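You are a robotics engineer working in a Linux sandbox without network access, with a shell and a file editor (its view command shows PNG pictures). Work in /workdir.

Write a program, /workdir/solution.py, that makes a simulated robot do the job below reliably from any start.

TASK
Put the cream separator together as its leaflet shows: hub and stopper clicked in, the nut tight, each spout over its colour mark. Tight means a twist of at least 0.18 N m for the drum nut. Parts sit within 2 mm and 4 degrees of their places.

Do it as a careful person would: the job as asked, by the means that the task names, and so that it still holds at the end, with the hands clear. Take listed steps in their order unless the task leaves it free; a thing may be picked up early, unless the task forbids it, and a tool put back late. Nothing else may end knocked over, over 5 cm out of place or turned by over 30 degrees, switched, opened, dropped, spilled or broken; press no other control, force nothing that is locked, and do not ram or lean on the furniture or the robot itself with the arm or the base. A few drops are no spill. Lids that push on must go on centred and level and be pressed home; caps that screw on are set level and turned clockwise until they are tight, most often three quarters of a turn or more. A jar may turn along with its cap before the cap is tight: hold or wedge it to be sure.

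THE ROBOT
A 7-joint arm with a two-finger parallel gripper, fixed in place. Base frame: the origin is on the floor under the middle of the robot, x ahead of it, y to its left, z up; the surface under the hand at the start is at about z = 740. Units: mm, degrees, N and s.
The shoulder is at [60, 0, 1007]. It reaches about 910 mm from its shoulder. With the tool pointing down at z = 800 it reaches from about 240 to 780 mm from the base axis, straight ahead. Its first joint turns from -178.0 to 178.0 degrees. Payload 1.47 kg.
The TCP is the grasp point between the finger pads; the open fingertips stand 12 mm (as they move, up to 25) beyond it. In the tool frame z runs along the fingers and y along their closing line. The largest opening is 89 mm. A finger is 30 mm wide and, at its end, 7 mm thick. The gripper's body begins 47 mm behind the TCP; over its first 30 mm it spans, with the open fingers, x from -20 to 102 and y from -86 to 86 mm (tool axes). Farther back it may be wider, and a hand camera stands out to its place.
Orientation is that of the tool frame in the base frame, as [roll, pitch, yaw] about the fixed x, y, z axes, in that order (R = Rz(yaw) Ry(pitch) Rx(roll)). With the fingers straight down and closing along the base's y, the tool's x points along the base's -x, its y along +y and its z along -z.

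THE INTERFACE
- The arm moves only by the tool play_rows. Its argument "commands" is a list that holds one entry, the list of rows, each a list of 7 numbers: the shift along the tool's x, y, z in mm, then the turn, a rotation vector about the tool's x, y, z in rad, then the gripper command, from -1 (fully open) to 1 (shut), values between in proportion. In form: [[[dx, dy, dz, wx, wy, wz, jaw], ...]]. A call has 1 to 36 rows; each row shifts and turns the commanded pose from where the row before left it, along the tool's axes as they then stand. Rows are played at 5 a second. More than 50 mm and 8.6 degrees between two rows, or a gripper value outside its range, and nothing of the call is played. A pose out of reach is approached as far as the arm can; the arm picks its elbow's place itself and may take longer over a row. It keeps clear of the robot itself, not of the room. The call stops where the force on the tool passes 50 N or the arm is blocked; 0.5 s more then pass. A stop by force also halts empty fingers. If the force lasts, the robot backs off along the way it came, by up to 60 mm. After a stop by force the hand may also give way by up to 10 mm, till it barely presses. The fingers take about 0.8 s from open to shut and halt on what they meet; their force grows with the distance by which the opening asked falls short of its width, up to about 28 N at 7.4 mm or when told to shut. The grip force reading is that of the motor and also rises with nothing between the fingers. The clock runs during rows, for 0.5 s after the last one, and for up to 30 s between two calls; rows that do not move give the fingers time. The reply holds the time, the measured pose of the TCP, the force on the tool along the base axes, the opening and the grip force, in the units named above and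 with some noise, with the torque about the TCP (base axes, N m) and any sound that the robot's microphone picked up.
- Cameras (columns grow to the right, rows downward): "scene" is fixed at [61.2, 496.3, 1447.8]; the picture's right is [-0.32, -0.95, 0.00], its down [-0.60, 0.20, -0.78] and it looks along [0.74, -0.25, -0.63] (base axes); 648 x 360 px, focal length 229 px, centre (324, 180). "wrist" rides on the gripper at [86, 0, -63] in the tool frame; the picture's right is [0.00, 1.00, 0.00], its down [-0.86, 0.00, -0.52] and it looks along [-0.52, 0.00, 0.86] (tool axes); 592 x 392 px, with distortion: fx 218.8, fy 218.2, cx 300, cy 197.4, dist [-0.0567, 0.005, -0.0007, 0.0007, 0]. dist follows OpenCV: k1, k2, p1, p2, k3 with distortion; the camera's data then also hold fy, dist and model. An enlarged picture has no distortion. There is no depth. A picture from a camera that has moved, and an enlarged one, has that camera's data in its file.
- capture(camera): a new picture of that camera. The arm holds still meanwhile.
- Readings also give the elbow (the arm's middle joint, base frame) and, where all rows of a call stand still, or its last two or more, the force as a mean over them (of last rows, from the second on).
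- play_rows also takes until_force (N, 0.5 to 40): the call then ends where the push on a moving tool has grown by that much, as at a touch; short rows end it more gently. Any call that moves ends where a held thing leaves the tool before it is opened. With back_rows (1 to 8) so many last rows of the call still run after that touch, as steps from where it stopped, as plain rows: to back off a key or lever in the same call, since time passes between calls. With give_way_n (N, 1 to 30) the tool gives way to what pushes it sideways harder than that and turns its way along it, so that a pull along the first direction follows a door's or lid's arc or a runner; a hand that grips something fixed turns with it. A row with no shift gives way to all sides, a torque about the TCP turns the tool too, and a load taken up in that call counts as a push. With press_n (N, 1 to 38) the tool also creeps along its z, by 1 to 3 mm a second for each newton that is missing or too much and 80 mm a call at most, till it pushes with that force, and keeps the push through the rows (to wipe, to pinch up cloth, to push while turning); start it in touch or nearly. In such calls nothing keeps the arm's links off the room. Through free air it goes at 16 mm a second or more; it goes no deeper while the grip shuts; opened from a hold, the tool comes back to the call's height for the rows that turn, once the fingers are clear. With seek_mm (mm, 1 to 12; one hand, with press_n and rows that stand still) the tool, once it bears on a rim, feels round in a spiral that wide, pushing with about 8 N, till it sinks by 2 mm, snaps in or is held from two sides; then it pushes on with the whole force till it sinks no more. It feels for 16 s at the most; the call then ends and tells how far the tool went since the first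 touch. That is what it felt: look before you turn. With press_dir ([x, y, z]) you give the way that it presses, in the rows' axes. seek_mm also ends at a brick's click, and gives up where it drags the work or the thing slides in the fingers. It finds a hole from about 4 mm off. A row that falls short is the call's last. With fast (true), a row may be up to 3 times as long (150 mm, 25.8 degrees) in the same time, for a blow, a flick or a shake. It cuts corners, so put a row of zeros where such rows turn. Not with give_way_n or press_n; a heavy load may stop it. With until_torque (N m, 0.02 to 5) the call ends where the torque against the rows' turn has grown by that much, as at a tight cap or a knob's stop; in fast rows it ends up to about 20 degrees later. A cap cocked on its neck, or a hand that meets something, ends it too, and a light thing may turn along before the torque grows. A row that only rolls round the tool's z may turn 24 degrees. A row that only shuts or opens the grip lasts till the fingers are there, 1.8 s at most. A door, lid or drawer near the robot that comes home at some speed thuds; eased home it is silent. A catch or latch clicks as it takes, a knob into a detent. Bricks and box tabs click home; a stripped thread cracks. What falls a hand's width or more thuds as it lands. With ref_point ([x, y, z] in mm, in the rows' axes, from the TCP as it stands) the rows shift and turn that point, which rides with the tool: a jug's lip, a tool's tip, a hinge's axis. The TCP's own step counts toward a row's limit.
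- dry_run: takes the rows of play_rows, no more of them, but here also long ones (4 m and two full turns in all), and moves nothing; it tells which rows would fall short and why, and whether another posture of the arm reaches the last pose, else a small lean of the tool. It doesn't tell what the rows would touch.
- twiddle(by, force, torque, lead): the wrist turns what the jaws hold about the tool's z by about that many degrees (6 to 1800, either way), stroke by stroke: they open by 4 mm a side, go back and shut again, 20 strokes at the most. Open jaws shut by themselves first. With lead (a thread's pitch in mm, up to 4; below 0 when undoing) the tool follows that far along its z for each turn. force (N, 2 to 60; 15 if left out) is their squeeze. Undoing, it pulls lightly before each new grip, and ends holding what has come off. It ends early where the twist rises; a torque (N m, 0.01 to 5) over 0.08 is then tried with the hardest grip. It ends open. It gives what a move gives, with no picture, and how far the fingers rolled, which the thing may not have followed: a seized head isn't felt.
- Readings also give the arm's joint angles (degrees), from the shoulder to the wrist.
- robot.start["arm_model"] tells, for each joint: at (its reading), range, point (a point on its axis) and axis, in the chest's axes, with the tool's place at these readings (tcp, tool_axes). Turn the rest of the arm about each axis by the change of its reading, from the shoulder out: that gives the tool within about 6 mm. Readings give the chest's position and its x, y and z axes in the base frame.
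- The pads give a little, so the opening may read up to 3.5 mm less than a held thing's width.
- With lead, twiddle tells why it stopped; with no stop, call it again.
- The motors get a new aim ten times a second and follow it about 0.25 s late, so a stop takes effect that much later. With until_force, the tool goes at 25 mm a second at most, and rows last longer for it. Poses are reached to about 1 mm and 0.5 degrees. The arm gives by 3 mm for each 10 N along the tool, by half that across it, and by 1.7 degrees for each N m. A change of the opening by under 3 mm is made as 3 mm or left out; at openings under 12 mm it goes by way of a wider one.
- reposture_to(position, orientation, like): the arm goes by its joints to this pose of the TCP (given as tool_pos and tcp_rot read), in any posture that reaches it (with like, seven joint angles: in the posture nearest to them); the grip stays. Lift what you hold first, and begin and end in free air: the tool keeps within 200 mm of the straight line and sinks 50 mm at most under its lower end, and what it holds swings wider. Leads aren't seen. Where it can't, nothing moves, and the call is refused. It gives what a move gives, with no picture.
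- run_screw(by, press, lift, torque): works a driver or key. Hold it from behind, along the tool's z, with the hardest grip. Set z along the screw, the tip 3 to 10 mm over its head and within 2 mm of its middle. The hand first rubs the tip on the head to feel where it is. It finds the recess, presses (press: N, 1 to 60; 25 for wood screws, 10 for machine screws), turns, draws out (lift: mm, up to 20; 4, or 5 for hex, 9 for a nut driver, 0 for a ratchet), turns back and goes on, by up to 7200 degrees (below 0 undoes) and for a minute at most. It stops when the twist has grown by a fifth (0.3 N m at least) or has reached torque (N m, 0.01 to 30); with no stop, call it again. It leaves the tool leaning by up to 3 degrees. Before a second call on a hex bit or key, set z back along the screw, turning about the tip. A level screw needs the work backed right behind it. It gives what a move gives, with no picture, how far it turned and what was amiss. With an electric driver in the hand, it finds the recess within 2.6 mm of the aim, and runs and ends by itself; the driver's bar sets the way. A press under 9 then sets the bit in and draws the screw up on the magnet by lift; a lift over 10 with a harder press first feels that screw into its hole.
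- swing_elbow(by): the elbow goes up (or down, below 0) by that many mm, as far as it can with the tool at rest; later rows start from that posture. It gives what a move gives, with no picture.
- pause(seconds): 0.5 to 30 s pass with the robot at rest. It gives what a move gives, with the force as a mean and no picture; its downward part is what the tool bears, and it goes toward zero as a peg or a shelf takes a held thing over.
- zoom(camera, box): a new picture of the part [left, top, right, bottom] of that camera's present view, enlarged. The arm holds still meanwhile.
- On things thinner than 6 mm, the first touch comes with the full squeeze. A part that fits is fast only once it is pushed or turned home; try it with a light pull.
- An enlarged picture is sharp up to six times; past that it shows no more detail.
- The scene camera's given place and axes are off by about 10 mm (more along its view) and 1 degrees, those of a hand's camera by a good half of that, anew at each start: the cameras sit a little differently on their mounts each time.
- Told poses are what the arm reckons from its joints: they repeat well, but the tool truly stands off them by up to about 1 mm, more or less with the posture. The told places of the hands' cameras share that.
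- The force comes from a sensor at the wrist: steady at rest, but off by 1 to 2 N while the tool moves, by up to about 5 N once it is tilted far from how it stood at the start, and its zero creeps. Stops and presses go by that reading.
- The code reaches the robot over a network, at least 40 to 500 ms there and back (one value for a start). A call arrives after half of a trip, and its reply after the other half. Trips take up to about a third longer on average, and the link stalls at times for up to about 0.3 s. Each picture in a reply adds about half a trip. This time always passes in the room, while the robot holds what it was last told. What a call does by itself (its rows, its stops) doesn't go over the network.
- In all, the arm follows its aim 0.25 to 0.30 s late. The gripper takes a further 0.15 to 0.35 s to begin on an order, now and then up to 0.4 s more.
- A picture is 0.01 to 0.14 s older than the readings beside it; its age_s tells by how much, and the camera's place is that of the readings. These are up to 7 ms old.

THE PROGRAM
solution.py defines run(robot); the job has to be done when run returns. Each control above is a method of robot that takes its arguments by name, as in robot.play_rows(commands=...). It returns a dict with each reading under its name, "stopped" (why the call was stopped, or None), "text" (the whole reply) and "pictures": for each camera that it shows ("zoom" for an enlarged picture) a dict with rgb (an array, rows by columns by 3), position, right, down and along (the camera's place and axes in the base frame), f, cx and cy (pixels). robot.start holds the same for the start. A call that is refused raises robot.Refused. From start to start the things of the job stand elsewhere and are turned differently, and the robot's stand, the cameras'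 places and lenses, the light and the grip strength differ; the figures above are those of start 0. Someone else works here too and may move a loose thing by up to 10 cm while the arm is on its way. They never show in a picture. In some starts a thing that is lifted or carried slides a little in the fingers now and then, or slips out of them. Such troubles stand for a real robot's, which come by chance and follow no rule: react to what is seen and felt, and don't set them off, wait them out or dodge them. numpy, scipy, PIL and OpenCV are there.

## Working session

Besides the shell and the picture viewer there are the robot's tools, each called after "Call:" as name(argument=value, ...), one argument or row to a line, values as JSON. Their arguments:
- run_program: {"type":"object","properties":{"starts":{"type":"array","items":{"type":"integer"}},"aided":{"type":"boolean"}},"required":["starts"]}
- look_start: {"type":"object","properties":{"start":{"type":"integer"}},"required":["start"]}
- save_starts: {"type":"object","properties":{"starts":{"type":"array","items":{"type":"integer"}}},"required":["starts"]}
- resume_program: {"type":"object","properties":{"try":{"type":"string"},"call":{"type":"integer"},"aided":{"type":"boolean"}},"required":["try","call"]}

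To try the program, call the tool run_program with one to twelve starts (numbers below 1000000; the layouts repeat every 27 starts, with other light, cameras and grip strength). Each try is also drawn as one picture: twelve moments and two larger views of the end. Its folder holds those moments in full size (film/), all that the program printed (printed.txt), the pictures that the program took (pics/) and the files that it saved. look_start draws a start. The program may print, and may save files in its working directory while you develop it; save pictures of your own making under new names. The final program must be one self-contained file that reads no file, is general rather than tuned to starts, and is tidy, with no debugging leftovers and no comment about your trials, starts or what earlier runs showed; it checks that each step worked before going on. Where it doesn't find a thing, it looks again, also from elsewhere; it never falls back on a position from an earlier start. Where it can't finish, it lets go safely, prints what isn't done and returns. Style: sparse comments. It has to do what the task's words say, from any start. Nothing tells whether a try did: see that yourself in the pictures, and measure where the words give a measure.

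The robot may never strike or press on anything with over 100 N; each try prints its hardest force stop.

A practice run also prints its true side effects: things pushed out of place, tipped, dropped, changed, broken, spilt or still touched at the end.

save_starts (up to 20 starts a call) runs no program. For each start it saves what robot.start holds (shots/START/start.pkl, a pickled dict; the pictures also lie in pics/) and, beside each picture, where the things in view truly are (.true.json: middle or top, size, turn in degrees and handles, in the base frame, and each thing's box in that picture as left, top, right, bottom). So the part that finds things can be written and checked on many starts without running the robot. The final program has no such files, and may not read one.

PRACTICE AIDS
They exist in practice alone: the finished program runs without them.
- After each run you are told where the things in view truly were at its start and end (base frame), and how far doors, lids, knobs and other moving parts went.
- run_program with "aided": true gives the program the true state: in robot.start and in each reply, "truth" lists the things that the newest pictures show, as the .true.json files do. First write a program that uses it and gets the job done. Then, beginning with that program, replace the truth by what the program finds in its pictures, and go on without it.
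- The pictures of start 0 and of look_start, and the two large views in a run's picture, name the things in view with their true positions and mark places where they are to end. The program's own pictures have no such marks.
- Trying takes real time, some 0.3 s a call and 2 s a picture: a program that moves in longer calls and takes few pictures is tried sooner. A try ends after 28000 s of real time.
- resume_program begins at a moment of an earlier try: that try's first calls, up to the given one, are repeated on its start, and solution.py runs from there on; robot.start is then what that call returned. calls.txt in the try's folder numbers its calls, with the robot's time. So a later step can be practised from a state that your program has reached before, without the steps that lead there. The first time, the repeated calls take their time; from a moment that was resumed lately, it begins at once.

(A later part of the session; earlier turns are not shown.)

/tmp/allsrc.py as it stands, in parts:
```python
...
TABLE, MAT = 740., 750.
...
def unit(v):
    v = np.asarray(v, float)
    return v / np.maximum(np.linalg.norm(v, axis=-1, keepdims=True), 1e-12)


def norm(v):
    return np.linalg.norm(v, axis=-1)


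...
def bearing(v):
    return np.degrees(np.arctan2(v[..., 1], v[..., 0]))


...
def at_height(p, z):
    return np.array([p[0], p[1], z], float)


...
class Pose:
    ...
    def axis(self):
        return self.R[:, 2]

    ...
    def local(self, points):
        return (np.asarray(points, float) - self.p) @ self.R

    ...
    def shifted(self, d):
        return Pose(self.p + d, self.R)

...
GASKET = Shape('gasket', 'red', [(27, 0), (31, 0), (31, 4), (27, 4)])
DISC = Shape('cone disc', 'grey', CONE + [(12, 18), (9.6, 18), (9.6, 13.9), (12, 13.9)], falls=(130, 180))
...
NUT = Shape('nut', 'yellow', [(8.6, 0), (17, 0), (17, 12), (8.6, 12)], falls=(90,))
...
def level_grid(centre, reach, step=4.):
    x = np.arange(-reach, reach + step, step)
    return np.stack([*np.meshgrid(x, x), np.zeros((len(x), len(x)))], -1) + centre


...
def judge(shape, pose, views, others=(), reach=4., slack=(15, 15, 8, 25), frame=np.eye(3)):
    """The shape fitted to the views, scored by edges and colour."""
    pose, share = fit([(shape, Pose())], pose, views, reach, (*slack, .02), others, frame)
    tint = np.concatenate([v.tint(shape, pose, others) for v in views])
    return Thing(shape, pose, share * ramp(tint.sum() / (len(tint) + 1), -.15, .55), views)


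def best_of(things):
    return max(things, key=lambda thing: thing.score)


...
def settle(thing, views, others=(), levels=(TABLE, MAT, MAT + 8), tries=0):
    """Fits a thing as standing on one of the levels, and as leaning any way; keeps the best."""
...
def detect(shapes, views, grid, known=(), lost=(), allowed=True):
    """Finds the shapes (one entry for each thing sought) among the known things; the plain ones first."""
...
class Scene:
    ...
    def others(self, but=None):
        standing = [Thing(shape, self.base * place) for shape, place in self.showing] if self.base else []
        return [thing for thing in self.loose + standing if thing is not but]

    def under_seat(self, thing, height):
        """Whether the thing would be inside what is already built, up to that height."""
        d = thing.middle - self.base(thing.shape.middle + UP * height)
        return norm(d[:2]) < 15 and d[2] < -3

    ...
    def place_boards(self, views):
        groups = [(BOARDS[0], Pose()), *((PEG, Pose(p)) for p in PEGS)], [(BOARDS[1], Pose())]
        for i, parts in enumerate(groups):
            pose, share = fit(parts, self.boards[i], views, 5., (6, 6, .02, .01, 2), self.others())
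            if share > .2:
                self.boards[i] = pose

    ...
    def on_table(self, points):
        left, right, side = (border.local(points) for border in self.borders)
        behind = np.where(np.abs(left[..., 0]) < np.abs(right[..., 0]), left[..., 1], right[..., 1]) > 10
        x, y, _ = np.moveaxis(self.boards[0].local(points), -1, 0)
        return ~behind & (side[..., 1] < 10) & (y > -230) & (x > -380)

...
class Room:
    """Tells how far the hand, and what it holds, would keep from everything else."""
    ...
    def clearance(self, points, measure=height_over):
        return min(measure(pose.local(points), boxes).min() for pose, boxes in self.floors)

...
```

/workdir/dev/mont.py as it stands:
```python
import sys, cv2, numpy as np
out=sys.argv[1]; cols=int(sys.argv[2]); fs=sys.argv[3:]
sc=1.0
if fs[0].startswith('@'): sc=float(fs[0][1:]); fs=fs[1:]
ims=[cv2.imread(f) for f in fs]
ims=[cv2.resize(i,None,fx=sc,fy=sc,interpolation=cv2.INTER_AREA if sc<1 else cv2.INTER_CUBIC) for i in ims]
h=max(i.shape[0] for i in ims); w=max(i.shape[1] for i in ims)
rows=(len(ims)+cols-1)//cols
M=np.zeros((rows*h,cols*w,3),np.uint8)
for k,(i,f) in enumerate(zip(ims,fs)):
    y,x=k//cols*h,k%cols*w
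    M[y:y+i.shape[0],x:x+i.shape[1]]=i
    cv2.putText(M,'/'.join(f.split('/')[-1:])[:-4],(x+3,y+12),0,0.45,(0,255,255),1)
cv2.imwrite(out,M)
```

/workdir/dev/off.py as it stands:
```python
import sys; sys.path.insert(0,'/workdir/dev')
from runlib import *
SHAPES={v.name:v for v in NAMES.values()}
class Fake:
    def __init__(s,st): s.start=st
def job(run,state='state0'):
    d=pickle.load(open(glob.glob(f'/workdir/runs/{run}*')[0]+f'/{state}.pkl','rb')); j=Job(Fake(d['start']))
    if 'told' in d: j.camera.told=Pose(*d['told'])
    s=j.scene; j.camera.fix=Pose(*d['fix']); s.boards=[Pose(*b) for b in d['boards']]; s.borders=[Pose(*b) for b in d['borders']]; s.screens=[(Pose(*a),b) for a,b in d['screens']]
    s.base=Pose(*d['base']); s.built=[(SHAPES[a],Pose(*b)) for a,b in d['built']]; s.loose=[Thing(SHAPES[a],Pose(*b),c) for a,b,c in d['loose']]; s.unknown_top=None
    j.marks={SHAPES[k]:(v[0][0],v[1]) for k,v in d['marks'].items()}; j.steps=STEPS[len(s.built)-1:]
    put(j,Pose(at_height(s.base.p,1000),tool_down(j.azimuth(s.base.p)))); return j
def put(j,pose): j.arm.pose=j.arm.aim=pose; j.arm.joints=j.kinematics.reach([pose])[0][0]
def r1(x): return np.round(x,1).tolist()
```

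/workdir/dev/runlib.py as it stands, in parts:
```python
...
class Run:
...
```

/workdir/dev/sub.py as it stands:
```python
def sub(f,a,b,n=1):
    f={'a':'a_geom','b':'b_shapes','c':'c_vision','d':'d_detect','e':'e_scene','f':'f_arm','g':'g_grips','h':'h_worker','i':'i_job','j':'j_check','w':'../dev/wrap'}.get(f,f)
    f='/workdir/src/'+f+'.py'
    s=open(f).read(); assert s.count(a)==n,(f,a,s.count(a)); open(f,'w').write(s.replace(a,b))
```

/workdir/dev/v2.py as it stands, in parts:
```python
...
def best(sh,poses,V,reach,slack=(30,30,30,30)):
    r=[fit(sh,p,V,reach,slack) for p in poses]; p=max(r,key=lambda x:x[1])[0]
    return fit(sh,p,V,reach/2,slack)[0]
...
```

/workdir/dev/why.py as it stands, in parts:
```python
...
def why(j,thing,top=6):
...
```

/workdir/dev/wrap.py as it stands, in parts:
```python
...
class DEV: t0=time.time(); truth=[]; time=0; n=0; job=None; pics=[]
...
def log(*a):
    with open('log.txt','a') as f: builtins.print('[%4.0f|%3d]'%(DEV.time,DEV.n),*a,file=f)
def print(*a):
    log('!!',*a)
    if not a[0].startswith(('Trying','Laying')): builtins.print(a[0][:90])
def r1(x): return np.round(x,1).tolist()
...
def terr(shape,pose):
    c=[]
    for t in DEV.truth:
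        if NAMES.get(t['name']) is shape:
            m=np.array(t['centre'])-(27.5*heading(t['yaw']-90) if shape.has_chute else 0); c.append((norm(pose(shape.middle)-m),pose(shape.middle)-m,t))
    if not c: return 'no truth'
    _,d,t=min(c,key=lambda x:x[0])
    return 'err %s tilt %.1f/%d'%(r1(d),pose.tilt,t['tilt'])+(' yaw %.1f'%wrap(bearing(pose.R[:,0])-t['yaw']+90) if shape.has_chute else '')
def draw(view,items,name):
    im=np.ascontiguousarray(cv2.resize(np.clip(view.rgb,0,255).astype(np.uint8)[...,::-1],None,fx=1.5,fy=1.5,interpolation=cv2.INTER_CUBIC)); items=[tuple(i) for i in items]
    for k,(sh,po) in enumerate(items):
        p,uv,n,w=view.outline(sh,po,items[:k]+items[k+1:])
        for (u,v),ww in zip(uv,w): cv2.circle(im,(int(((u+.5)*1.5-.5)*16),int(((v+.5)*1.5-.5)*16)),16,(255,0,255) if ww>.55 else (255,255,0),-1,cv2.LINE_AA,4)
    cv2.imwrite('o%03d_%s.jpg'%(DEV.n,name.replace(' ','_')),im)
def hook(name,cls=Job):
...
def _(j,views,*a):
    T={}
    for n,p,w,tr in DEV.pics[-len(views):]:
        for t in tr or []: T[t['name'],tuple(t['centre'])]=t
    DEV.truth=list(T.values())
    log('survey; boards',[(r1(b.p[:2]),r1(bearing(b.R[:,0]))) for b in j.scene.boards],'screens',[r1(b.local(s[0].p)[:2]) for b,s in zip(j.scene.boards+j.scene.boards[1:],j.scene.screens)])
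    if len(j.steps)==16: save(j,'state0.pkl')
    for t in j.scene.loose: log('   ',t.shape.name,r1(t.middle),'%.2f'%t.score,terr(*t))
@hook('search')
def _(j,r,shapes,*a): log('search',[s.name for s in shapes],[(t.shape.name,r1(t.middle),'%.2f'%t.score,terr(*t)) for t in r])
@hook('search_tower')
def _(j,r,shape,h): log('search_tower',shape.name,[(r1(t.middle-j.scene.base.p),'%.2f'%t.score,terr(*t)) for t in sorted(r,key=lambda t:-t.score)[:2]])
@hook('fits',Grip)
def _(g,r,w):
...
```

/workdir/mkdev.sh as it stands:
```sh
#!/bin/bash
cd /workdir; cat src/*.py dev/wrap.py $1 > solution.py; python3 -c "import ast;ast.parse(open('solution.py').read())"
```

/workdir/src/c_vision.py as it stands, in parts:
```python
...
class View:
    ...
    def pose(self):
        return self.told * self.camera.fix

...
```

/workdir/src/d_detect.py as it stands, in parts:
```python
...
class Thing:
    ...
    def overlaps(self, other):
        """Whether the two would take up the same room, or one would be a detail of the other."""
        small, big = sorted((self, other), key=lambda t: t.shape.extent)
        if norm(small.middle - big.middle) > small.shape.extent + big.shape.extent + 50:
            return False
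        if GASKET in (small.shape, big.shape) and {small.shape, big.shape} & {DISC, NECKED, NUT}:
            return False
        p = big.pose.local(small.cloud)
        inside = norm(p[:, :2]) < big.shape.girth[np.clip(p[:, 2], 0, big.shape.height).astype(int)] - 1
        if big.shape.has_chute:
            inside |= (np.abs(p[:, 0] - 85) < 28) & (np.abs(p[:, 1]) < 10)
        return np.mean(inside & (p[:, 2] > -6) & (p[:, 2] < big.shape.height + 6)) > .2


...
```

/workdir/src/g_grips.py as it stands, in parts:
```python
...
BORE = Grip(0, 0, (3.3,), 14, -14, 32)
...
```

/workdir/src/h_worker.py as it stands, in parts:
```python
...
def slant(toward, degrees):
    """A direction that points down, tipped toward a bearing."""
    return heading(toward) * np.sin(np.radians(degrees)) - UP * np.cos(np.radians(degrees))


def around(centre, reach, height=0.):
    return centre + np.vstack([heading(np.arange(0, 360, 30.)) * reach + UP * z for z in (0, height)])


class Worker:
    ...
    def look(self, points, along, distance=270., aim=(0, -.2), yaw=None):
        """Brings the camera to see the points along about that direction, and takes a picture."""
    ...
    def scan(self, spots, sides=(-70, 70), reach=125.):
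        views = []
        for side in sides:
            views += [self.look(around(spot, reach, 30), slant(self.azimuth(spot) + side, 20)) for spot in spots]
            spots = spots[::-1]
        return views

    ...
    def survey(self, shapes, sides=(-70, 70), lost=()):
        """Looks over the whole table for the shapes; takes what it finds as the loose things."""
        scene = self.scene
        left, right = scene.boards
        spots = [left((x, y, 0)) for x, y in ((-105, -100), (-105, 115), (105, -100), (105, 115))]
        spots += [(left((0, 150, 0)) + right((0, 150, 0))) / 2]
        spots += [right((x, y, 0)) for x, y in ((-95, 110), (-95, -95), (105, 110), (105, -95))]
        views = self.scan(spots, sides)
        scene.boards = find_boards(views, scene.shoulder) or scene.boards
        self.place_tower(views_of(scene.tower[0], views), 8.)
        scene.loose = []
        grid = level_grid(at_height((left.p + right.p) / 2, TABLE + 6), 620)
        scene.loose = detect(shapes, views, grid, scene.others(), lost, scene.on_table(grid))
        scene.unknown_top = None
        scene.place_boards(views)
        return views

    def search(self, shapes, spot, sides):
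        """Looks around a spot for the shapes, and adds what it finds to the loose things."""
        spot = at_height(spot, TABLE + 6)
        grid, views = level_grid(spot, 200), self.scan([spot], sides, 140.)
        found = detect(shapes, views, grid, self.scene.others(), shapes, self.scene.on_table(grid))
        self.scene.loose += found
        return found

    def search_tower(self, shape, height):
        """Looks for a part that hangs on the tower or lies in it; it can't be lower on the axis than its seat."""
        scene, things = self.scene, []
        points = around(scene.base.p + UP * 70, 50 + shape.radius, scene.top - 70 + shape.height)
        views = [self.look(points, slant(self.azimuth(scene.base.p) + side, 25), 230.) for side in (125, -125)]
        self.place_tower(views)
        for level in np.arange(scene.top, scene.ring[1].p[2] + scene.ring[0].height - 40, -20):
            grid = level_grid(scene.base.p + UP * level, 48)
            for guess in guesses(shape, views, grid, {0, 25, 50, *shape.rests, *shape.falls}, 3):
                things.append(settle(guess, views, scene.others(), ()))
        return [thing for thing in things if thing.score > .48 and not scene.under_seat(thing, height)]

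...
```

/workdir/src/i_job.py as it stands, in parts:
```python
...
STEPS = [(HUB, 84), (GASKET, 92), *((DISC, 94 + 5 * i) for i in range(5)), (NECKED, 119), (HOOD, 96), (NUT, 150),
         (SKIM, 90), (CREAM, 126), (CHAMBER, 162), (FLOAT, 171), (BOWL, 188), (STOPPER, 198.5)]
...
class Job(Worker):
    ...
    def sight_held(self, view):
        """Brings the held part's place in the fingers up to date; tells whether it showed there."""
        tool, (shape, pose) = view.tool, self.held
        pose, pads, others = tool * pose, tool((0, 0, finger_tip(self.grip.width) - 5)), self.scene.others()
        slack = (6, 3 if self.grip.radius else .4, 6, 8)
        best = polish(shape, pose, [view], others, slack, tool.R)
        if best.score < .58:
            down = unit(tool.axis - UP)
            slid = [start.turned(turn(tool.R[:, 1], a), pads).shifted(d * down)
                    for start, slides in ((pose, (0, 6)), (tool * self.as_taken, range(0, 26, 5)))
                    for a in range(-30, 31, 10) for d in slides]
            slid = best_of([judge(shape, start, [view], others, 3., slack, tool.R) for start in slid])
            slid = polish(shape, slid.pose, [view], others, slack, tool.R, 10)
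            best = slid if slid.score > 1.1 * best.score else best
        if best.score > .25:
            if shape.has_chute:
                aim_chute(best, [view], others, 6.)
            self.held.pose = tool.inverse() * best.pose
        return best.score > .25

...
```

```bash
cd /workdir && dev/lg 063_start22 60 76 | cut -c1-160; dev/lg 063_start22 344 360 | cut -c1-160; cd runs/063_start22; ls | grep -E "^o(26|27|28|29|30|31|32|33|34)"; python3 /workdir/dev/mont.py /tmp/m.png 4 @0.55 o262* o271* o280* o289* o298* o307* o316* o325* o339* o34[5-9]_see* film/00*
```

```text
[74] tower True 0.30 [424.9,27.9,738.7] err [-1.1,-0.1,-1.2] tilt 0.0/0
[74] survey; boards [([444.7,289.7],-90.1),([456.3,-258.8],-94.0)] screens [[32.2,252.7],[-24.2,266.7],[324.3,21.5]]
[74] cream spout [355.4,-304.2,769.9] 0.79 err [-2.2,0.1,-1.1] tilt 0.2/0 yaw -1.0
[74] skim milk spout [369.1,-153.0,770.3] 0.74 err [-1.8,-0.8,-0.7] tilt 0.4/0 yaw -0.5
[74] float chamber [547.4,407.1,766.0] 0.69 err [-0.6,-0.9,-0.0] tilt 0.0/0
[74] milk bowl [531.5,-224.3,781.2] 0.61 err [-1.5,-0.3,-1.8] tilt 0.9/0
[74] float [612.4,-437.1,753.8] 0.77 err [-1.6,-0.1,-1.2] tilt 19.6/22
[74] long necked disc [288.8,193.0,762.0] 0.74 err [-1.2,-0.0,-0.0] tilt 0.0/0
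[74] hub [611.4,153.4,763.3] 0.61 err [-0.6,-0.6,-0.7] tilt 115.1/116
[74] hood [544.2,259.6,775.9] 0.65 err [-0.8,-0.4,-1.1] tilt 0.2/0
[74] stopper [446.7,-456.0,748.6] 0.63 no truth
[74] cone disc [433.8,160.7,765.9] 0.67 err [-1.2,-0.3,-1.1] tilt 0.8/0
[74] cone disc [434.2,332.4,765.8] 0.64 err [-0.8,-0.6,-1.2] tilt 0.2/0
[74] cone disc [434.4,418.7,766.0] 0.64 err [-0.6,-0.3,-1.0] tilt 0.4/0
[74] gasket [334.1,246.9,758.6] 0.58 err [-0.9,-0.1,-1.4] tilt 1.3/0
[74] cone disc [274.2,454.2,753.0] 0.53 err [-0.8,0.2,-1.0] tilt 13.5/13
[74] nut [308.6,130.0,756.0] 0.58 err [-1.4,0.0,-0.0] tilt 0.0/0
[74] cone disc [273.5,454.1,757.1] 0.49 err [-1.5,0.1,3.1] tilt 10.4/13
[74] plan hub None
[74] plan hub cost 2.3 w 16 lean 126 tool tilt 11 [630.1,164.7,769.7]
[344] search ['cone disc'] [('cone disc',[365.3,194.2,763.9],'0.44','err [6.3,-2.8,4.9] tilt 13.2/0')]
[344] plan cone disc cost 8.6 w 50 lean 12 tool tilt 1 [366.5,193.7,776.7]
[347] confirm cone disc moved 9.7 0.43 err [1.9,-1.7,0.9] tilt 32.5/0
[347] plan cone disc cost 13.7 w 50 lean 4 tool tilt 36 [360.7,195.0,777.1]
[350] confirm cone disc moved 7.2 0.83 err [-1.3,-0.3,-1.0] tilt 0.3/0
[350] plan cone disc cost 11.2 w 50 lean 4 tool tilt 4 [357.8,187.5,772.6]
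[352] confirm cone disc moved 0.5 0.79 err [-1.0,0.1,-0.8] tilt 0.5/0
[356] gripped w 49.6 reach 2 short 0.7
[359] held 0.78 shift [-0.9,-0.1,0.9] turn 0.4 err [-0.9,-0.9,-1.4] tilt 0.7/1
[359] tower True 0.52 [425.1,27.4,738.7] err [-0.9,-0.6,-1.2] tilt 0.0/0
o262_miss_cone_disc.jpg
o271_miss_cone_disc.jpg
o280_miss_cone_disc.jpg
o289_miss_cone_disc.jpg
o298_miss_cone_disc.jpg
o307_miss_cone_disc.jpg
o316_miss_cone_disc.jpg
o325_see_cone_disc.jpg
o339_miss_cone_disc.jpg
o347_see_cone_disc.jpg
```

View /tmp/m.png

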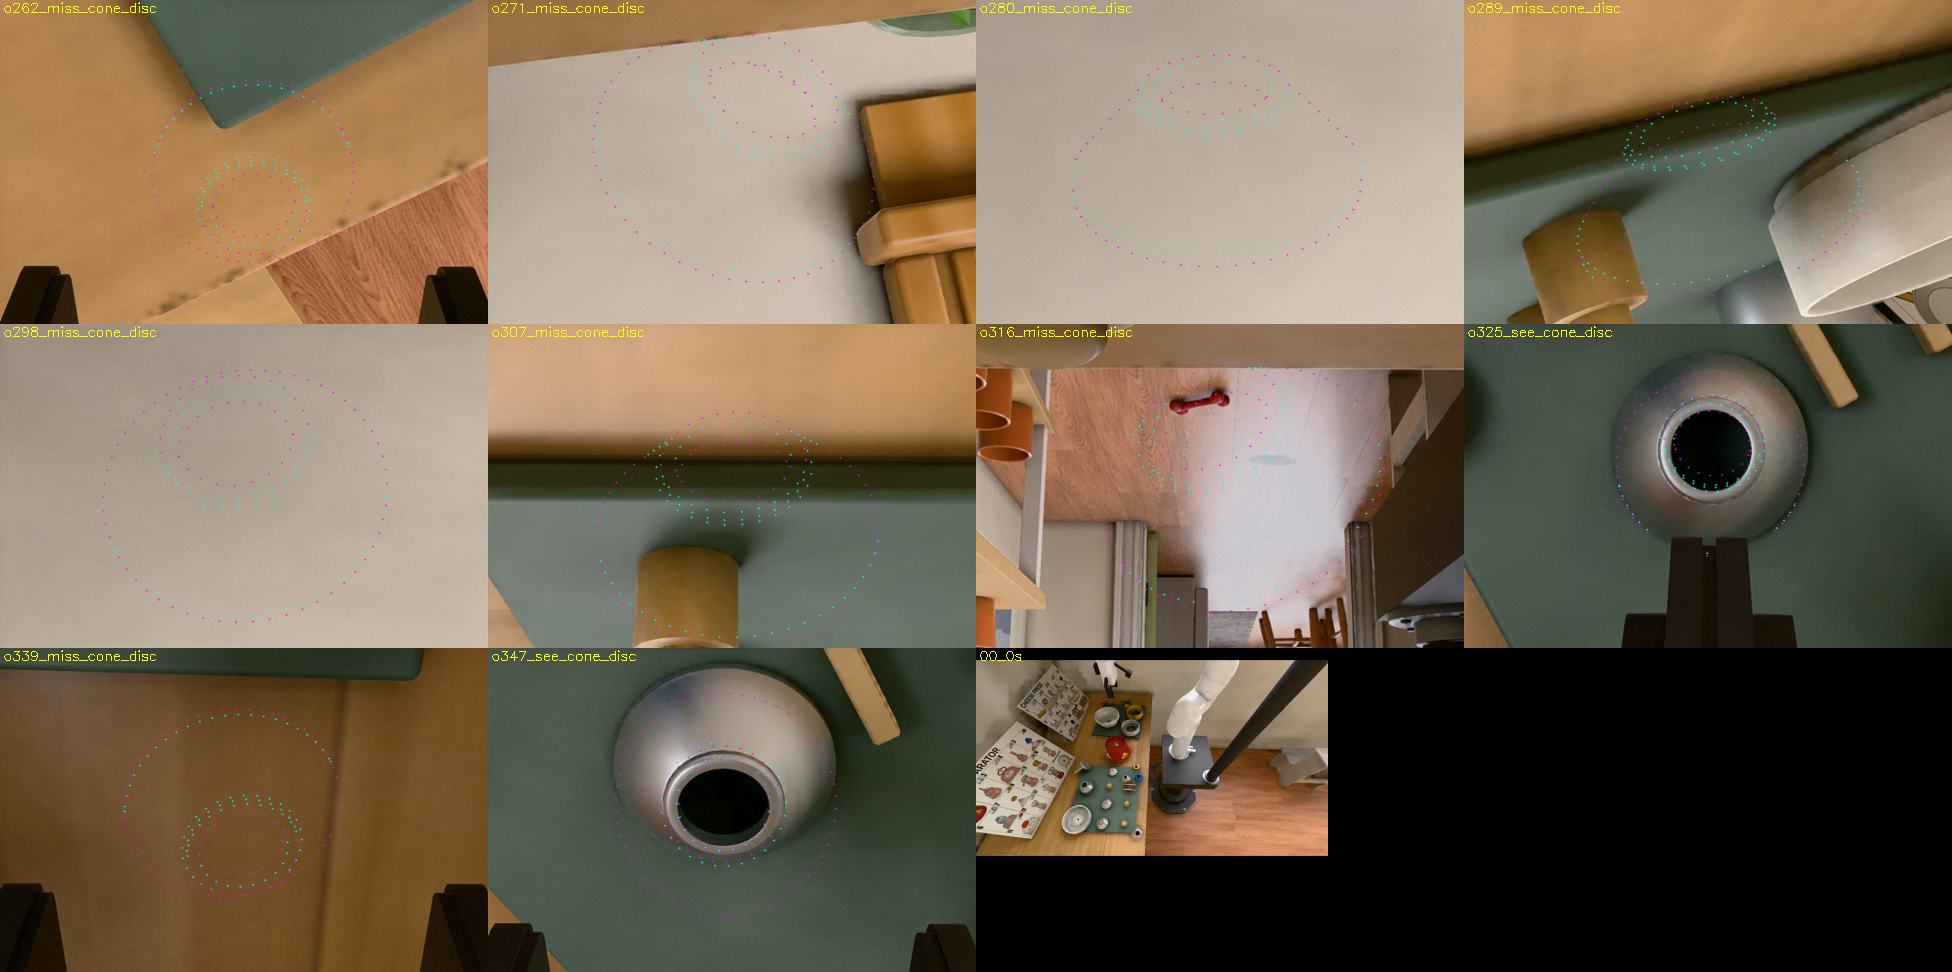

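```bash
cd /workdir && dev/lg 063_start16 60 76 | grep nut; dev/lg 063_start16 362 385 | cut -c1-160; cat > /tmp/t.py <<'E'
from why import *
j=job('063_start16','state363')
t=[t for t in j.scene.loose if t.shape is NUT][0]
why(j,t,6); print(r1(j.scene.boards[0].local(t.middle)),r1(t.pose.axis@j.scene.boards[0].R))
E
./py /tmp/t.py; cd runs/063_start16; python3 /workdir/dev/mont.py /tmp/m.png 3 @0.6 o3[67]*see_nut*; cat /workdir/src/c_vision.py
```

```text
[363] tower True 0.48 [501.2,-30.7,738.7] err [-1.8,-0.7,-1.2] tilt 0.0/0
[363] gauge [(49,39),(-40,39)] err [-1.7,-0.7,-1.2] hood -0.5-0.2
[363] == MOUNTED hood 96 call 363
[363] plan nut None
[363] plan nut None
[363] !! Trying again: there is no way to take the nut.
[368] search ['nut'] [('nut',[302.9,74.0,754.4],'0.54','err [-1.1,-2.0,0.4] tilt 23.4/34')]
[368] plan nut cost 9.1 w 34 lean 36 tool tilt 32 [309.6,67.1,779.6]
[372] confirm nut moved 5.8 0.58 err [-0.9,-0.3,-0.6] tilt 33.7/34
[372] plan nut cost 9.8 w 34 lean 36 tool tilt 21 [307.0,65.6,775.9]
[374] confirm nut moved 0.8 0.69 err [-0.8,-0.4,-0.4] tilt 34.9/34
[378] gripped w 34.0 reach 7 short 0.0
[381] held 0.78 shift [-2.5,0.0,1.8] turn 0.1 err [-0.6,-0.2,-3.1] tilt 0.2/1
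[381] tower True 0.68 [501.5,-30.8,738.7] err [-1.5,-0.8,-1.2] tilt 0.0/0
[383] held 0.80 shift [0.5,-0.1,-0.5] turn 0.4 err [-0.3,-0.5,-2.5] tilt 0.3/1
[383] tower True 0.66 [501.6,-31.1,738.7] err [-1.4,-1.1,-1.2] tilt 0.0/0
[385] lowered True [[-0.0,0.2,7.6]] F [1.0,1.0,-0.6] w 34.0
nut [301.5, 78.0, 746.3] tilt 34 az 39 clear -8.2 near []
624 ways 574 reachable 0 free
   gap 57.0 (no arm 57.0, shut 57.0) floor -4.0 own 5.0/0.0 back 20.9 lean 36 tilt 3 w 34 h 9 reach 5
   gap 57.0 (no arm 57.0, shut 57.0) floor -4.0 own 5.0/0.0 back 20.9 lean 36 tilt 3 w 34 h 9 reach 5
   gap 57.0 (no arm 57.0, shut 57.0) floor -5.7 own 5.0/0.0 back 19.3 lean 36 tilt 3 w 34 h 9 reach 7
   gap 57.0 (no arm 57.0, shut 57.0) floor -5.7 own 5.0/0.0 back 19.3 lean 36 tilt 3 w 34 h 9 reach 7
   gap 57.0 (no arm 57.0, shut 57.0) floor -5.9 own 5.0/0.0 back 19.0 lean 32 tilt 3 w 34 h 9 reach 5
   gap 57.0 (no arm 57.0, shut 57.0) floor -5.9 own 5.0/0.0 back 19.0 lean 32 tilt 3 w 34 h 9 reach 5
[167.8, -147.0, -3.7] [-0.4, 0.4, 0.8]

# ---------------------------------------------------------------- pictures and edge fitting

def finger_tip(opening):
    """How far the finger tips stand beyond the TCP."""
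    return np.sqrt(55. ** 2 - (opening / 2 - 9) ** 2) - 30.04


def hand_boxes(opening):
    """The gripper in the tool frame: four boxes for the fingers' ends, then the rest."""
    y, z = opening / 2, finger_tip(opening)
    pairs = [[(-15, y, z - 39), (15, y + 7, z)], [(-8, y + 7, z - 39), (8, y + 13, z - 9)],
             [(-14, y - 1, z - 58), (14, y + 19, z - 39)], [(-7, y + 19, z - 70), (7, y + 31, z - 47)],
             [(-7, y + 31, z - 105), (7, y + 43, z - 58)], [(-14, min(y, 16), -50), (14, y + 5, z - 52)]]
    boxes = []
    for low, high in pairs:
        boxes += [[low, high], [(low[0], -high[1], low[2]), (high[0], -low[1], high[2])]]
    boxes += [[(-22, -51, -90), (22, 51, -47)], [(-32, -51, -175), (32, 51, -90)],
              [(-52, -19, -115), (-22, 19, -73)], [(72, -17, -95), (112, 17, -55)],
              [(30, -8, -125), (80, 8, -85)], [(-44, -44, -290), (44, 44, -175)]]
    return np.array(boxes, float)


def finger_ends(opening):
    """Points on the edges of the fingers, near their ends."""
    rim = [(x, 0) for x in range(-15, 16, 5)] + list(product((-15, 15), (4, 8, 13)))
    return np.array([(x, side * (opening / 2 + y), finger_tip(opening) - back)
                     for (x, back), y, side in product(rim, (0, 7), (-1, 1))])


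def ramp(x, low, high):
    return np.clip((x - low) / (high - low), 0, 1)


def sample(image, uv):
    count = np.size(uv) // 2
    flat = np.zeros((count // 256 + 1, 256, 2), np.float32)
    flat.reshape(-1, 2)[:count] = np.reshape(uv, (-1, 2))
    out = cv2.remap(image, flat, None, cv2.INTER_LINEAR, borderMode=cv2.BORDER_REPLICATE)
    return out.reshape(-1, *image.shape[2:])[:count].reshape(np.shape(uv)[:-1] + image.shape[2:])


class Camera:
    """The wrist camera's place on the tool: as told, and the correction found for it."""

    def __init__(self, start):
        self.picture = start['pictures']['wrist']
        self.told = reported_pose(start).inverse() * picture_pose(self.picture)
        self.fix = Pose()

    @property
    def mount(self):
        return self.told * self.fix

    def register(self, shots):
        """From pairs of a tool reading and a picture's pose: the told mount, and the fixed offset between the two."""
        def solve(errors):
            A = np.vstack([np.c_[tool.R, np.eye(3)] for tool, _ in shots] + [np.diag([.1] * 5 + [1.5])])
            return np.linalg.lstsq(A, np.r_[np.ravel(errors), np.zeros(6)], rcond=None)[0].reshape(2, 3)

        own, common = solve([rotvec(eye.R @ (tool.R @ self.told.R).T) for tool, eye in shots])
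        self.told.R = spin(own) @ self.told.R
        own, shift = solve([(eye * self.told.inverse()).p - tool.p for tool, eye in shots])
        self.told.p += own
        return Pose(shift, spin(common))

    def box(self, tool, points, most=6.):
        """The part of the camera's picture that holds the points."""
        pic = self.picture
        h, w = pic['rgb'].shape[:2]
        p = (tool * self.mount).local(points)
        xy = np.clip(p[:, :2] / np.maximum(p[:, 2:], 1), -1.6, 1.6)
        r = np.sum(xy ** 2, 1, keepdims=True)
        uv = xy * (1 + pic['dist'][0] * r + pic['dist'][1] * r * r) * pic['f'] + [pic['cx'], pic['cy']]
        low, high = np.clip(uv.min(0), 0, [w, h]), np.clip(uv.max(0), 0, [w, h])
        half = np.array([w, h]) / 2 * max(1 / most, np.max((high - low) / [w, h]))
        centre = np.clip((low + high) / 2, half, [w, h] - half)
        return [int(round(x)) for x in (*(centre - half), *(centre + half))]


def reported_pose(reply):
    return Pose(reply['tool_pos'], Rotation.from_euler('xyz', reply['tcp_rot'], degrees=True).as_matrix())


def picture_pose(pic):
    axes = np.c_[pic['right'], pic['down'], pic['along']]
    return Pose(pic['position'], Rotation.from_matrix(axes).as_matrix())


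class View:
    def __init__(self, pic, camera, opening):
        self.camera, self.rgb = camera, pic['rgb']
        self.told = picture_pose(pic)
        self.f, self.centre = pic['f'], np.array([pic['cx'], pic['cy']]) - .5
        self.size = np.array(self.rgb.shape[1::-1])
        self.hand = hand_boxes(opening + 3.6)[:13] + np.array([-1.2, 1.2])[:, None]
        self.smooth = cv2.GaussianBlur(np.float32(self.rgb), (0, 0), .9)
        self.spread = {}
        self.grain = max(1., 2.5 * float(np.median(norm(self.smooth[:, 2:] - self.smooth[:, :-2]))) / 2)

    @property
    def pose(self):
        return self.told * self.camera.fix

    @property
    def tool(self):
        return self.told * self.camera.told.inverse()

    @cached_property
    def clear(self):
        """Where the gripper does not hide the scene."""
        mask = np.ones(self.rgb.shape[:2], np.float32)
        for box in self.tool(corners(self.hand)):
            box = box[self.pose.local(box)[:, 2] > 5]
            if len(box) > 2:
                cv2.fillConvexPoly(mask, cv2.convexHull(np.int32(self.project(box))), 0)
        return cv2.copyMakeBorder(cv2.erode(mask, np.ones((5, 5)))[2:-2, 2:-2], 2, 2, 2, 2, cv2.BORDER_CONSTANT)

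    @cached_property
    def colours(self):
        """How much each pixel is of each colour; "warm" is wood and yellow alike."""
        a, b = np.moveaxis(np.log((self.smooth[..., ::2] + 22) / (self.smooth[..., 1:2] + 22)), -1, 0)
        red, blue = ramp(a + .2 * b, .26, .4), ramp(b - a, .1, .35)
        green = ramp(-a - .1 * b, -.02, .05) * (1 - blue)
        warm = ramp(a - .25 * b, .3, .4) * (1 - red)
        grey = (1 - red) * (1 - blue) * (1 - green) * (1 - warm)
        yellow = warm * (1 - .6 * ramp(a + .2 * b, .12, .2))
        names = 'red', 'blue', 'green', 'grey', 'yellow', 'warm'
        return dict(zip(names, np.uint8(255 * self.clear * [red, blue, green, grey, yellow, warm])))

    def colour(self, name, points):
        return sample(self.colours[name], self.project(points)) / 255

    def directions(self, blur):
        """The picture's edges as vectors of twice their angle, spread over some pixels."""
        if blur not in self.spread:
            gy, gx = np.gradient(self.smooth, axis=(0, 1))
            xx, xy, yy = (np.sum(g, -1) for g in (gx * gx, gx * gy, gy * gy))
            field = np.dstack([yy - xx, -2 * xy]) / (xx + yy + (3 * self.grain) ** 2)[..., None]
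            self.spread[blur] = np.dstack([cv2.GaussianBlur(field * self.clear[..., None], (0, 0), blur), self.clear])
        return self.spread[blur]

    def likeness(self, shape, axis, middles):
        """For many places at once: the edges and the colour that agree with the shape, and the share in view."""
        camera = self.pose
        ray = camera.p - middles
        side = unit(np.cross(axis, ray))
        frames = np.stack([np.cross(side, axis), side, np.broadcast_to(axis, side.shape)], 1) @ camera.R
        q = shape.sketch(angle(ray, axis)) @ np.float32(frames) + np.float32(camera.local(middles))[:, None]
        uv = q[..., :2] / np.maximum(q[..., 2:], 1) * np.float32(self.f) + np.float32(self.centre)
        x, y = np.moveaxis(uv[:, 44:88] - uv[:, :44], -1, 0)
        found = sample(self.directions(max(1, round(2 * np.median(self.f / norm(ray))))), uv[:, :44])
        edges = (found[..., 0] * (x * x - y * y) + found[..., 1] * 2 * x * y) / (x * x + y * y + 1e-9)
        seen, tint = found[..., 2].mean(1), sample(self.colours[shape.colour], uv[:, 88:]).mean(1) / 255
        return np.array([edges.mean(1), tint, seen]) * (seen > .4)

    def tint(self, shape, pose, others=()):
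        """The colour's agreement at each visible spot of the shape's surface."""
        p = pose(shape.surface(pose.local(self.pose.p)))
        return self.colour(shape.colour, p[self.shows(p, others)])

    def project(self, points):
        p = self.pose.local(points)
        return p[..., :2] / np.maximum(p[..., 2:], 1) * self.f + self.centre

    def ray(self, uv):
        xy = (np.asarray(uv, float) - self.centre) / self.f
        return np.concatenate([xy, np.ones_like(xy[..., :1])], -1) @ self.pose.R.T

    def on_level(self, uv, z):
        d, eye = self.ray(uv), self.pose.p
        return eye + d * ((z - eye[2]) / np.minimum(d[..., 2:], -1e-3))

    def scale(self, point):
        return self.f / max(self.pose.local(point)[2], 20)

    def shows(self, points, others=()):
        uv, eye = self.project(points), self.pose.p
        seen = np.all((uv > 3) & (uv < self.size - 4), 1) & (self.pose.local(points)[:, 2] > 10)
        seen &= ~boxes_block(self.hand, self.tool.local(points), self.tool.local(eye))
        for shape, pose in others:
            offset, rays = pose(shape.middle) - eye, unit(points - eye)
            near = seen & (offset @ offset - (rays @ offset) ** 2 < shape.extent ** 2)
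            if near.any():
                seen[near] = ~shape.blocks(pose.local(points[near]), pose.local(eye))
        return seen

    def outline(self, shape, pose, others=()):
        """The shape's visible edges: points, pixels, normals in the picture and weights."""
        p, t, w = shape.edges(pose.local(self.pose.p))
        p, t = pose(p), t @ pose.R.T
        seen = self.shows(p, others)
        p, t, w = p[seen], t[seen], w[seen]
        uv = self.project(p)
        along = self.project(p + .1 * t) - uv
        length = np.minimum(norm(along) / (.1 * self.scale(pose(shape.middle))), 1)
        return p, uv, unit(along[:, ::-1] * [1, -1]), w * length

    def nearest_edge(self, uv, normal, reach):
        """For each pixel, the offset along its normal to the likeliest edge, and its clarity."""
        steps = np.arange(-int(reach) - 3, int(reach) + 4.)
        side = normal[:, None, ::-1] * [-1.5, 1.5]
        line = uv[:, None] + normal[:, None] * steps[:, None]
        left, middle, right = (sample(self.smooth, line + k * side) for k in (-1, 0, 1))
        mean = (left + middle + right) / 3
        across = norm(mean[:, 2:] - mean[:, :-2]) / 2
        along = norm(right - left)[:, 1:-1] / 3
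        before, here, after = across[:, :-2], across[:, 1:-1], across[:, 2:]
        peak = (here >= before) & (here > after) & (here > 1.7 * along[:, 1:-1])
        offset = steps[2:-2] + .5 * (before - after) / np.minimum(before - 2 * here + after, -1e-6)
        clarity = peak * here ** 2 / (here ** 2 + (2 * self.grain) ** 2)
        merit = clarity * here ** .3 * np.exp(-np.minimum((offset / reach) ** 2, 30))
        best = np.arange(len(uv)), merit.argmax(1)
        return np.where(peak[best], offset[best], 0), clarity[best]

    def misfit(self, shape, pose, reach, others=()):
        """Edge points, the directions in which they are measured, their errors (mm) and weights."""
        p, uv, normal, w = self.outline(shape, pose, others)
        if len(p) < 3:
            return np.zeros((0, 3)), np.zeros((0, 3)), np.zeros(0), np.zeros(0), np.zeros(0)
        camera = self.pose
        offset, clarity = self.nearest_edge(uv, normal, max(reach * self.scale(pose(shape.middle)), 1.8))
        q = camera.local(p)
        direction = np.c_[normal, -np.sum(normal * q[:, :2], 1) / q[:, 2]] @ camera.R.T
        return p, direction, offset * q[:, 2] / self.f, w, clarity


class SceneView(View):
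    """The fixed camera's picture at the start."""

    def __init__(self, start, camera):
        super().__init__(start['pictures']['scene'], camera, 0)
        self.clear = np.pad(np.ones(self.size[::-1] - 4, np.float32), 2)


def robust(error, reach):
    return 1 / (1 + (error / (.5 * reach)) ** 2) ** 2


def fit(parts, pose, views, reach, slack, others=(), frame=np.eye(3)):
    """Draws a rigid group of (shape, place) onto the edges in the views; returns its pose and the share found.

    `slack` is how far it is expected to move: mm along the axes of `frame`, then degrees of tilt and of spin.
    """
    first, pivot = pose, np.mean([place(shape.middle) for shape, place in parts], 0)
    stiff, own = np.zeros((6, 6)), np.outer(pose.axis, pose.axis)
    stiff[:3, :3] = frame @ np.diag(1 / np.square(slack[:3])) @ frame.T
    stiff[3:, 3:] = (np.eye(3) - own) / np.radians(slack[3]) ** 2 + own / np.radians(slack[4]) ** 2
    for now in (reach, reach, .6 * reach, .4 * reach, max(.25 * reach, .6), .6):
        centre, placed = pose(pivot), [(shape, pose * place) for shape, place in parts]
        rows = [v.misfit(*part, now, [*others, *placed[:i], *placed[i + 1:]])
                for v in views for i, part in enumerate(placed)]
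        p, d, error, w, clarity = map(np.concatenate, zip(*rows))
        if len(p) < 12:
            return pose, 0.
        J = np.c_[d, np.cross(p - centre, d)]
        moved = np.r_[centre - first(pivot), rotvec(pose.R @ first.R.T)]
        x = np.zeros(6)
        for spread in (2, 1, .7):
            k = w * clarity * robust(error - J @ x, max(spread * now, .6)) / max(now, .8) ** 2
            x = np.linalg.solve(J.T @ (J * k[:, None]) + stiff, J.T @ (k * error) - stiff @ moved)
        pose = pose.turned(spin(x[3:]), centre).shifted(x[:3])
    near = max(.45, .7 / max(v.scale(centre) for v in views))
    return pose, float(np.sum(w * clarity * np.exp(-((error - J @ x) / near) ** 2 / 2)) / (w.sum() + 3))
```

View /tmp/m.png

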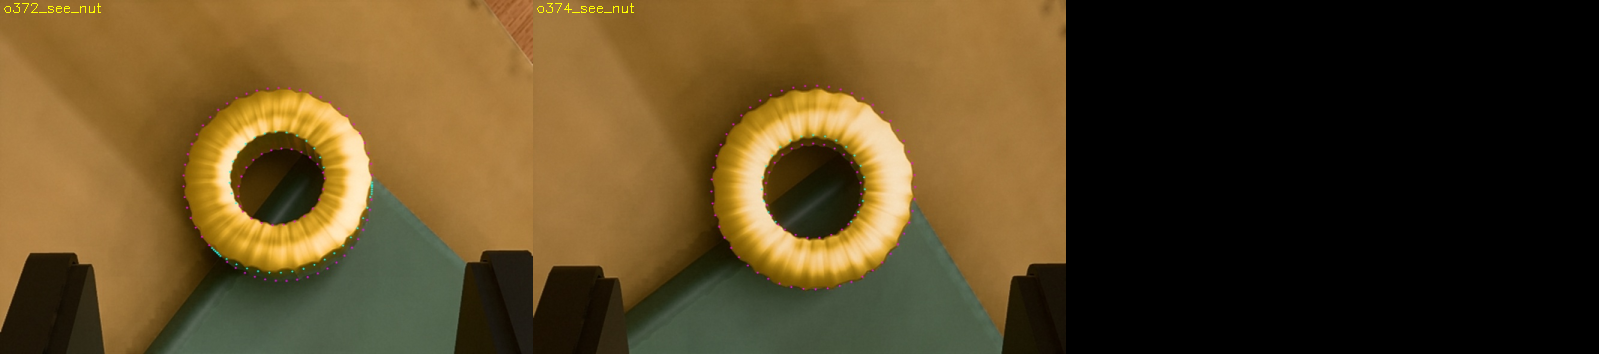

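```bash
cd /workdir && cat > /tmp/e.py <<'E'
from sub import sub
sub('d','''        if GASKET in (small.shape, big.shape) and''','''        if small.shape is big.shape and norm(small.middle - big.middle) < 9:
            return True
        if GASKET in (small.shape, big.shape) and''')
sub('h','''        scene.loose = []
        grid = level_grid(at_height((left.p + right.p) / 2, TABLE + 6), 620)
        scene.loose = detect(shapes, views, grid, scene.others(), lost, scene.on_table(grid))
        scene.unknown_top = None
        scene.place_boards(views)
        return views
''','''        scene.loose, scene.unknown_top = [], None
        self.take_in(shapes, views, level_grid(at_height((left.p + right.p) / 2, TABLE + 6), 620), lost)
        scene.place_boards(views)
        return views
''')
sub('h','''        grid, views = level_grid(spot, 200), self.scan([spot], sides, 140.)
        found = detect(shapes, views, grid, self.scene.others(), shapes, self.scene.on_table(grid))
        self.scene.loose += found
        return found
''','''        self.take_in(shapes, self.scan([spot], sides, 140.), level_grid(spot, 200), shapes)

    def take_in(self, shapes, views, grid, lost):
        """Adds what the views show of the shapes to the loose things; doubtful finds get a second look."""
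        scene, ghosts = self.scene, []
        for _ in range(3):
            found, shapes = detect(shapes, views, grid, scene.others() + ghosts, lost, scene.on_table(grid)), []
            scene.loose += found
            for thing in found:
                sunk = Room(scene).clearance(thing.cloud, box_distance) < -3
                if (sunk or thing.shape in lost or thing.score < .5 or len(thing.views) < 2) and not self.look_again(thing):
                    scene.loose.remove(thing)
                    ghosts.append(thing)
                    shapes.append(thing.shape)

    def look_again(self, thing):
        """Measures a thing from a further side, as one picture tells its distance badly; tells whether it is there."""
        (shape, pose), others = thing, self.scene.others(thing)
        ray = unit(thing.middle - thing.views[0].pose.p)
        view = self.look(around(thing.middle, shape.extent + 25), slant(bearing(ray) + 120, 15), 210.)
        thing.views = views = [view] + thing.views[:2]
        nearest = best_of([judge(shape, pose.shifted(d * ray), views, others) for d in range(-18, 19, 6)])
        thing.pose = settle(nearest, views, others, tries=10).pose
        return judge(shape, thing.pose, [view], others, 2., (1, 1, 1, 2)).score > .33
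''')
sub('h','''if thing.score > .48 and not scene.under_seat(thing, height)]''','''if thing.score > .48 and not scene.under_seat(thing, height + 6 * (shape is DISC))]''')
sub('i','''        if best.score < .58:
            down''','''        if best.score < .58 and self.grip is not BORE:
            down''')
sub('w','''@hook('search')
def _(j,r,shapes,*a): log('search',[s.name for s in shapes],[(t.shape.name,r1(t.middle),'%.2f'%t.score,terr(*t)) for t in r])
''','''@hook('search')
def _(j,r,shapes,*a): log('search',[s.name for s in shapes],[(t.shape.name,r1(t.middle),'%.2f'%t.score,terr(*t)) for t in j.scene.loose if t.shape in shapes])
@hook('look_again')
def _(j,r,t): log('  again',r,t.shape.name,r1(t.middle),'%.2f'%t.score,'->%.2f'%judge(t.shape,t.pose,t.views[:1],j.scene.others(t),2.,(1,1,1,2)).score,terr(*t)); draw(t.views[0],[t],'again_'+t.shape.name)
''')
sub('w','''    for n,p,w,tr in DEV.pics[-len(views):]:''','''    for n,p,w,tr in DEV.pics[-len(views)-6:]:''')
E
./py /tmp/e.py; ./mkdev.sh; cat dev/runlib.py | head -40; cat dev/sm
```

```text
import sys; sys.path.insert(0,'/workdir/dev')
from tools import *
NAMES={'separator housing':HOUSING,'rubber gasket':GASKET,'cone disc':DISC,'long necked disc':NECKED,'drum hood':HOOD,'skim milk spout':SKIM,'cream spout':CREAM,'float chamber':CHAMBER,'hollow float':FLOAT,'milk bowl':BOWL,'drum nut':NUT,'drum hub':HUB,'milk stopper':STOPPER}
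class Run:
    def __init__(s,name):
        s.dir=glob.glob(f'/workdir/runs/{name}*')[0]; s.d=d=pickle.load(open(s.dir+'/pics.pkl','rb'))
        s.cam=Camera(d['start']); s.cam.fix=Pose(*d['fix']); s.cam.told=Pose(*d['told']) if 'told' in d else s.cam.told; s.pics={n:(p,w,t) for n,p,w,t in d['pics']}; s.cache={}
    def __getitem__(s,n):
        if n not in s.cache: s.cache[n]=View(s.pics[n][0],s.cam,s.pics[n][1])
        return s.cache[n]
    def truth(s,n,shape,near=None):
        c=[t for t in s.pics[n][2] or [] if NAMES.get(t['name']) is shape]
        if not c: return None
        if near is not None: c.sort(key=lambda t:norm(np.array(t['centre'])-near))
        t=c[0]; m=np.array(t['centre'],float)-(27.5*heading(t['yaw']-90) if shape.has_chute else 0)
        R=turn(UP,t['yaw']-90); return Thing(shape,Pose(m-R@shape.middle,R),t['tilt'])
def refine(build,x0,obs,slack=(5,5,5,3,3),rounds=4,prior=.05):
    """obs: list of [view,pose,others]; build(x)->Shape"""
    x=np.array(x0,float)
    for it in range(rounds):
        sh=build(x); sc=[]
        for o in obs:
            o[1],s=fit([(sh,Pose())],o[1],[o[0]],2. if it==0 else 1.,slack,o[2] if len(o)>2 else ()); sc.append(s)
        H=np.eye(len(x))*prior; g=-prior*(x-x0)
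        for o in obs:
            v,po=o[:2]; sh=build(x); p,d,e,w,c=v.misfit(sh,po,1.,o[2] if len(o)>2 else ()); k=w*c*robust(e,1.2); J=[]
            if len(p)<12: continue
            for i in range(len(x)):
                y=x.copy(); y[i]+=.02; s2=build(y); q=po(s2.edges(po.local(v.pose.p))[0]); j=np.argmin(norm(p[:,None]-q[None]),1); dd=q[j]-p
                J.append(np.where(norm(dd)<.1,np.sum(dd*d,1)/.02,0))
            J=np.array(J).T; A=np.c_[d,np.cross(p-po.p,d)]; AA=A.T@(A*k[:,None])+np.diag(np.r_[1/np.square(slack[:3]),1/np.radians([slack[3],slack[3],slack[4]])**2])*.1
            B=J.T@(A*k[:,None]); H+=J.T@(J*k[:,None])-B@np.linalg.solve(AA,B.T); g+=J.T@(k*e)-B@np.linalg.solve(AA,A.T@(k*e))
        x=x+np.linalg.solve(H,g); print(x.round(2),'sd',(.3/np.sqrt(np.diag(H))).round(2),'score %.3f'%np.mean(sc))
    return x
def refine_all(sh,obs,slack=(3,3,1.,2,1),rounds=4):
    rs=sorted(set(sh.a[:,0])-{0}); zs=sorted(set(sh.a[:,1])-{0,sh.height}); x0=np.array(rs+zs)
    def build(x):
        R=dict(zip(rs,x[:len(rs)])); Z=dict(zip(zs,x[len(rs):]))
        return Shape(sh.name,sh.colour,[(R.get(r,r),Z.get(z,z)) for r,z in sh.a],sh.bars.tolist(),sh.bar_frame)
    import io,contextlib
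#!/bin/bash
# sm RUN...: troubles only
for r in "$@"; do for d in /workdir/runs/$r*; do echo "## $(basename $d) mounted $(grep -c MOUNTED $d/log.txt)"; grep -E '!!|FAILED|False|None|laid|pinched|search|Error|end, real|left the|thud|crack|passed|blocked' $d/log.txt | sed 's/^\[ *[0-9]*| */[/; s/, /,/g; s/  */ /g' | cut -c1-${W:-130} | head -${N:-25}; done; done
```

```bash
cd /workdir && cat > /tmp/e.py <<'E'
from sub import sub
sub('e','(x > -380)','(x > -300)')
E
./py /tmp/e.py; ./mkdev.sh; cat > /tmp/t.py <<'E'
from why import *
j=job('063_start22','state0'); r=Run('063_start22')
ks=[k for k in r.pics if 30<k<=74][-18:]; views=[r[k] for k in ks]; print(ks)
class FakeLook:
    pass
j.scene.loose=[]
j.look_again=lambda t:(print('again',t.shape.name,r1(t.middle),'%.2f'%t.score,len(t.views)),True)[1]
left,right=j.scene.boards
j.take_in([s for s,_ in STEPS],views,level_grid(at_height((left.p + right.p) / 2, TABLE + 6), 620),())
for t in j.scene.loose: print(t.shape.name,r1(t.middle),'%.2f'%t.score)
E
./py /tmp/t.py
```

```text
[40, 42, 44, 46, 48, 50, 52, 54, 56, 58, 60, 62, 64, 66, 68, 70, 72, 74]
again cone disc [358.3, 196.9, 758.0] 0.46 3
float chamber [547.3, 407.3, 764.6] 0.82
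cream spout [355.4, -304.2, 769.9] 0.79
skim milk spout [369.1, -153.0, 770.3] 0.74
milk bowl [531.4, -224.4, 781.5] 0.55
float [612.4, -437.1, 753.8] 0.77
long necked disc [288.8, 193.0, 762.0] 0.74
hub [611.4, 153.4, 763.3] 0.61
hood [544.3, 259.6, 775.8] 0.64
stopper [446.7, -456.0, 748.6] 0.63
cone disc [433.8, 160.7, 765.9] 0.67
cone disc [434.2, 332.4, 765.8] 0.64
cone disc [434.4, 418.7, 766.0] 0.64
gasket [334.1, 246.9, 758.6] 0.58
cone disc [274.2, 454.2, 752.8] 0.53
nut [308.6, 130.0, 756.0] 0.58
cone disc [358.3, 196.9, 758.0] 0.46
```

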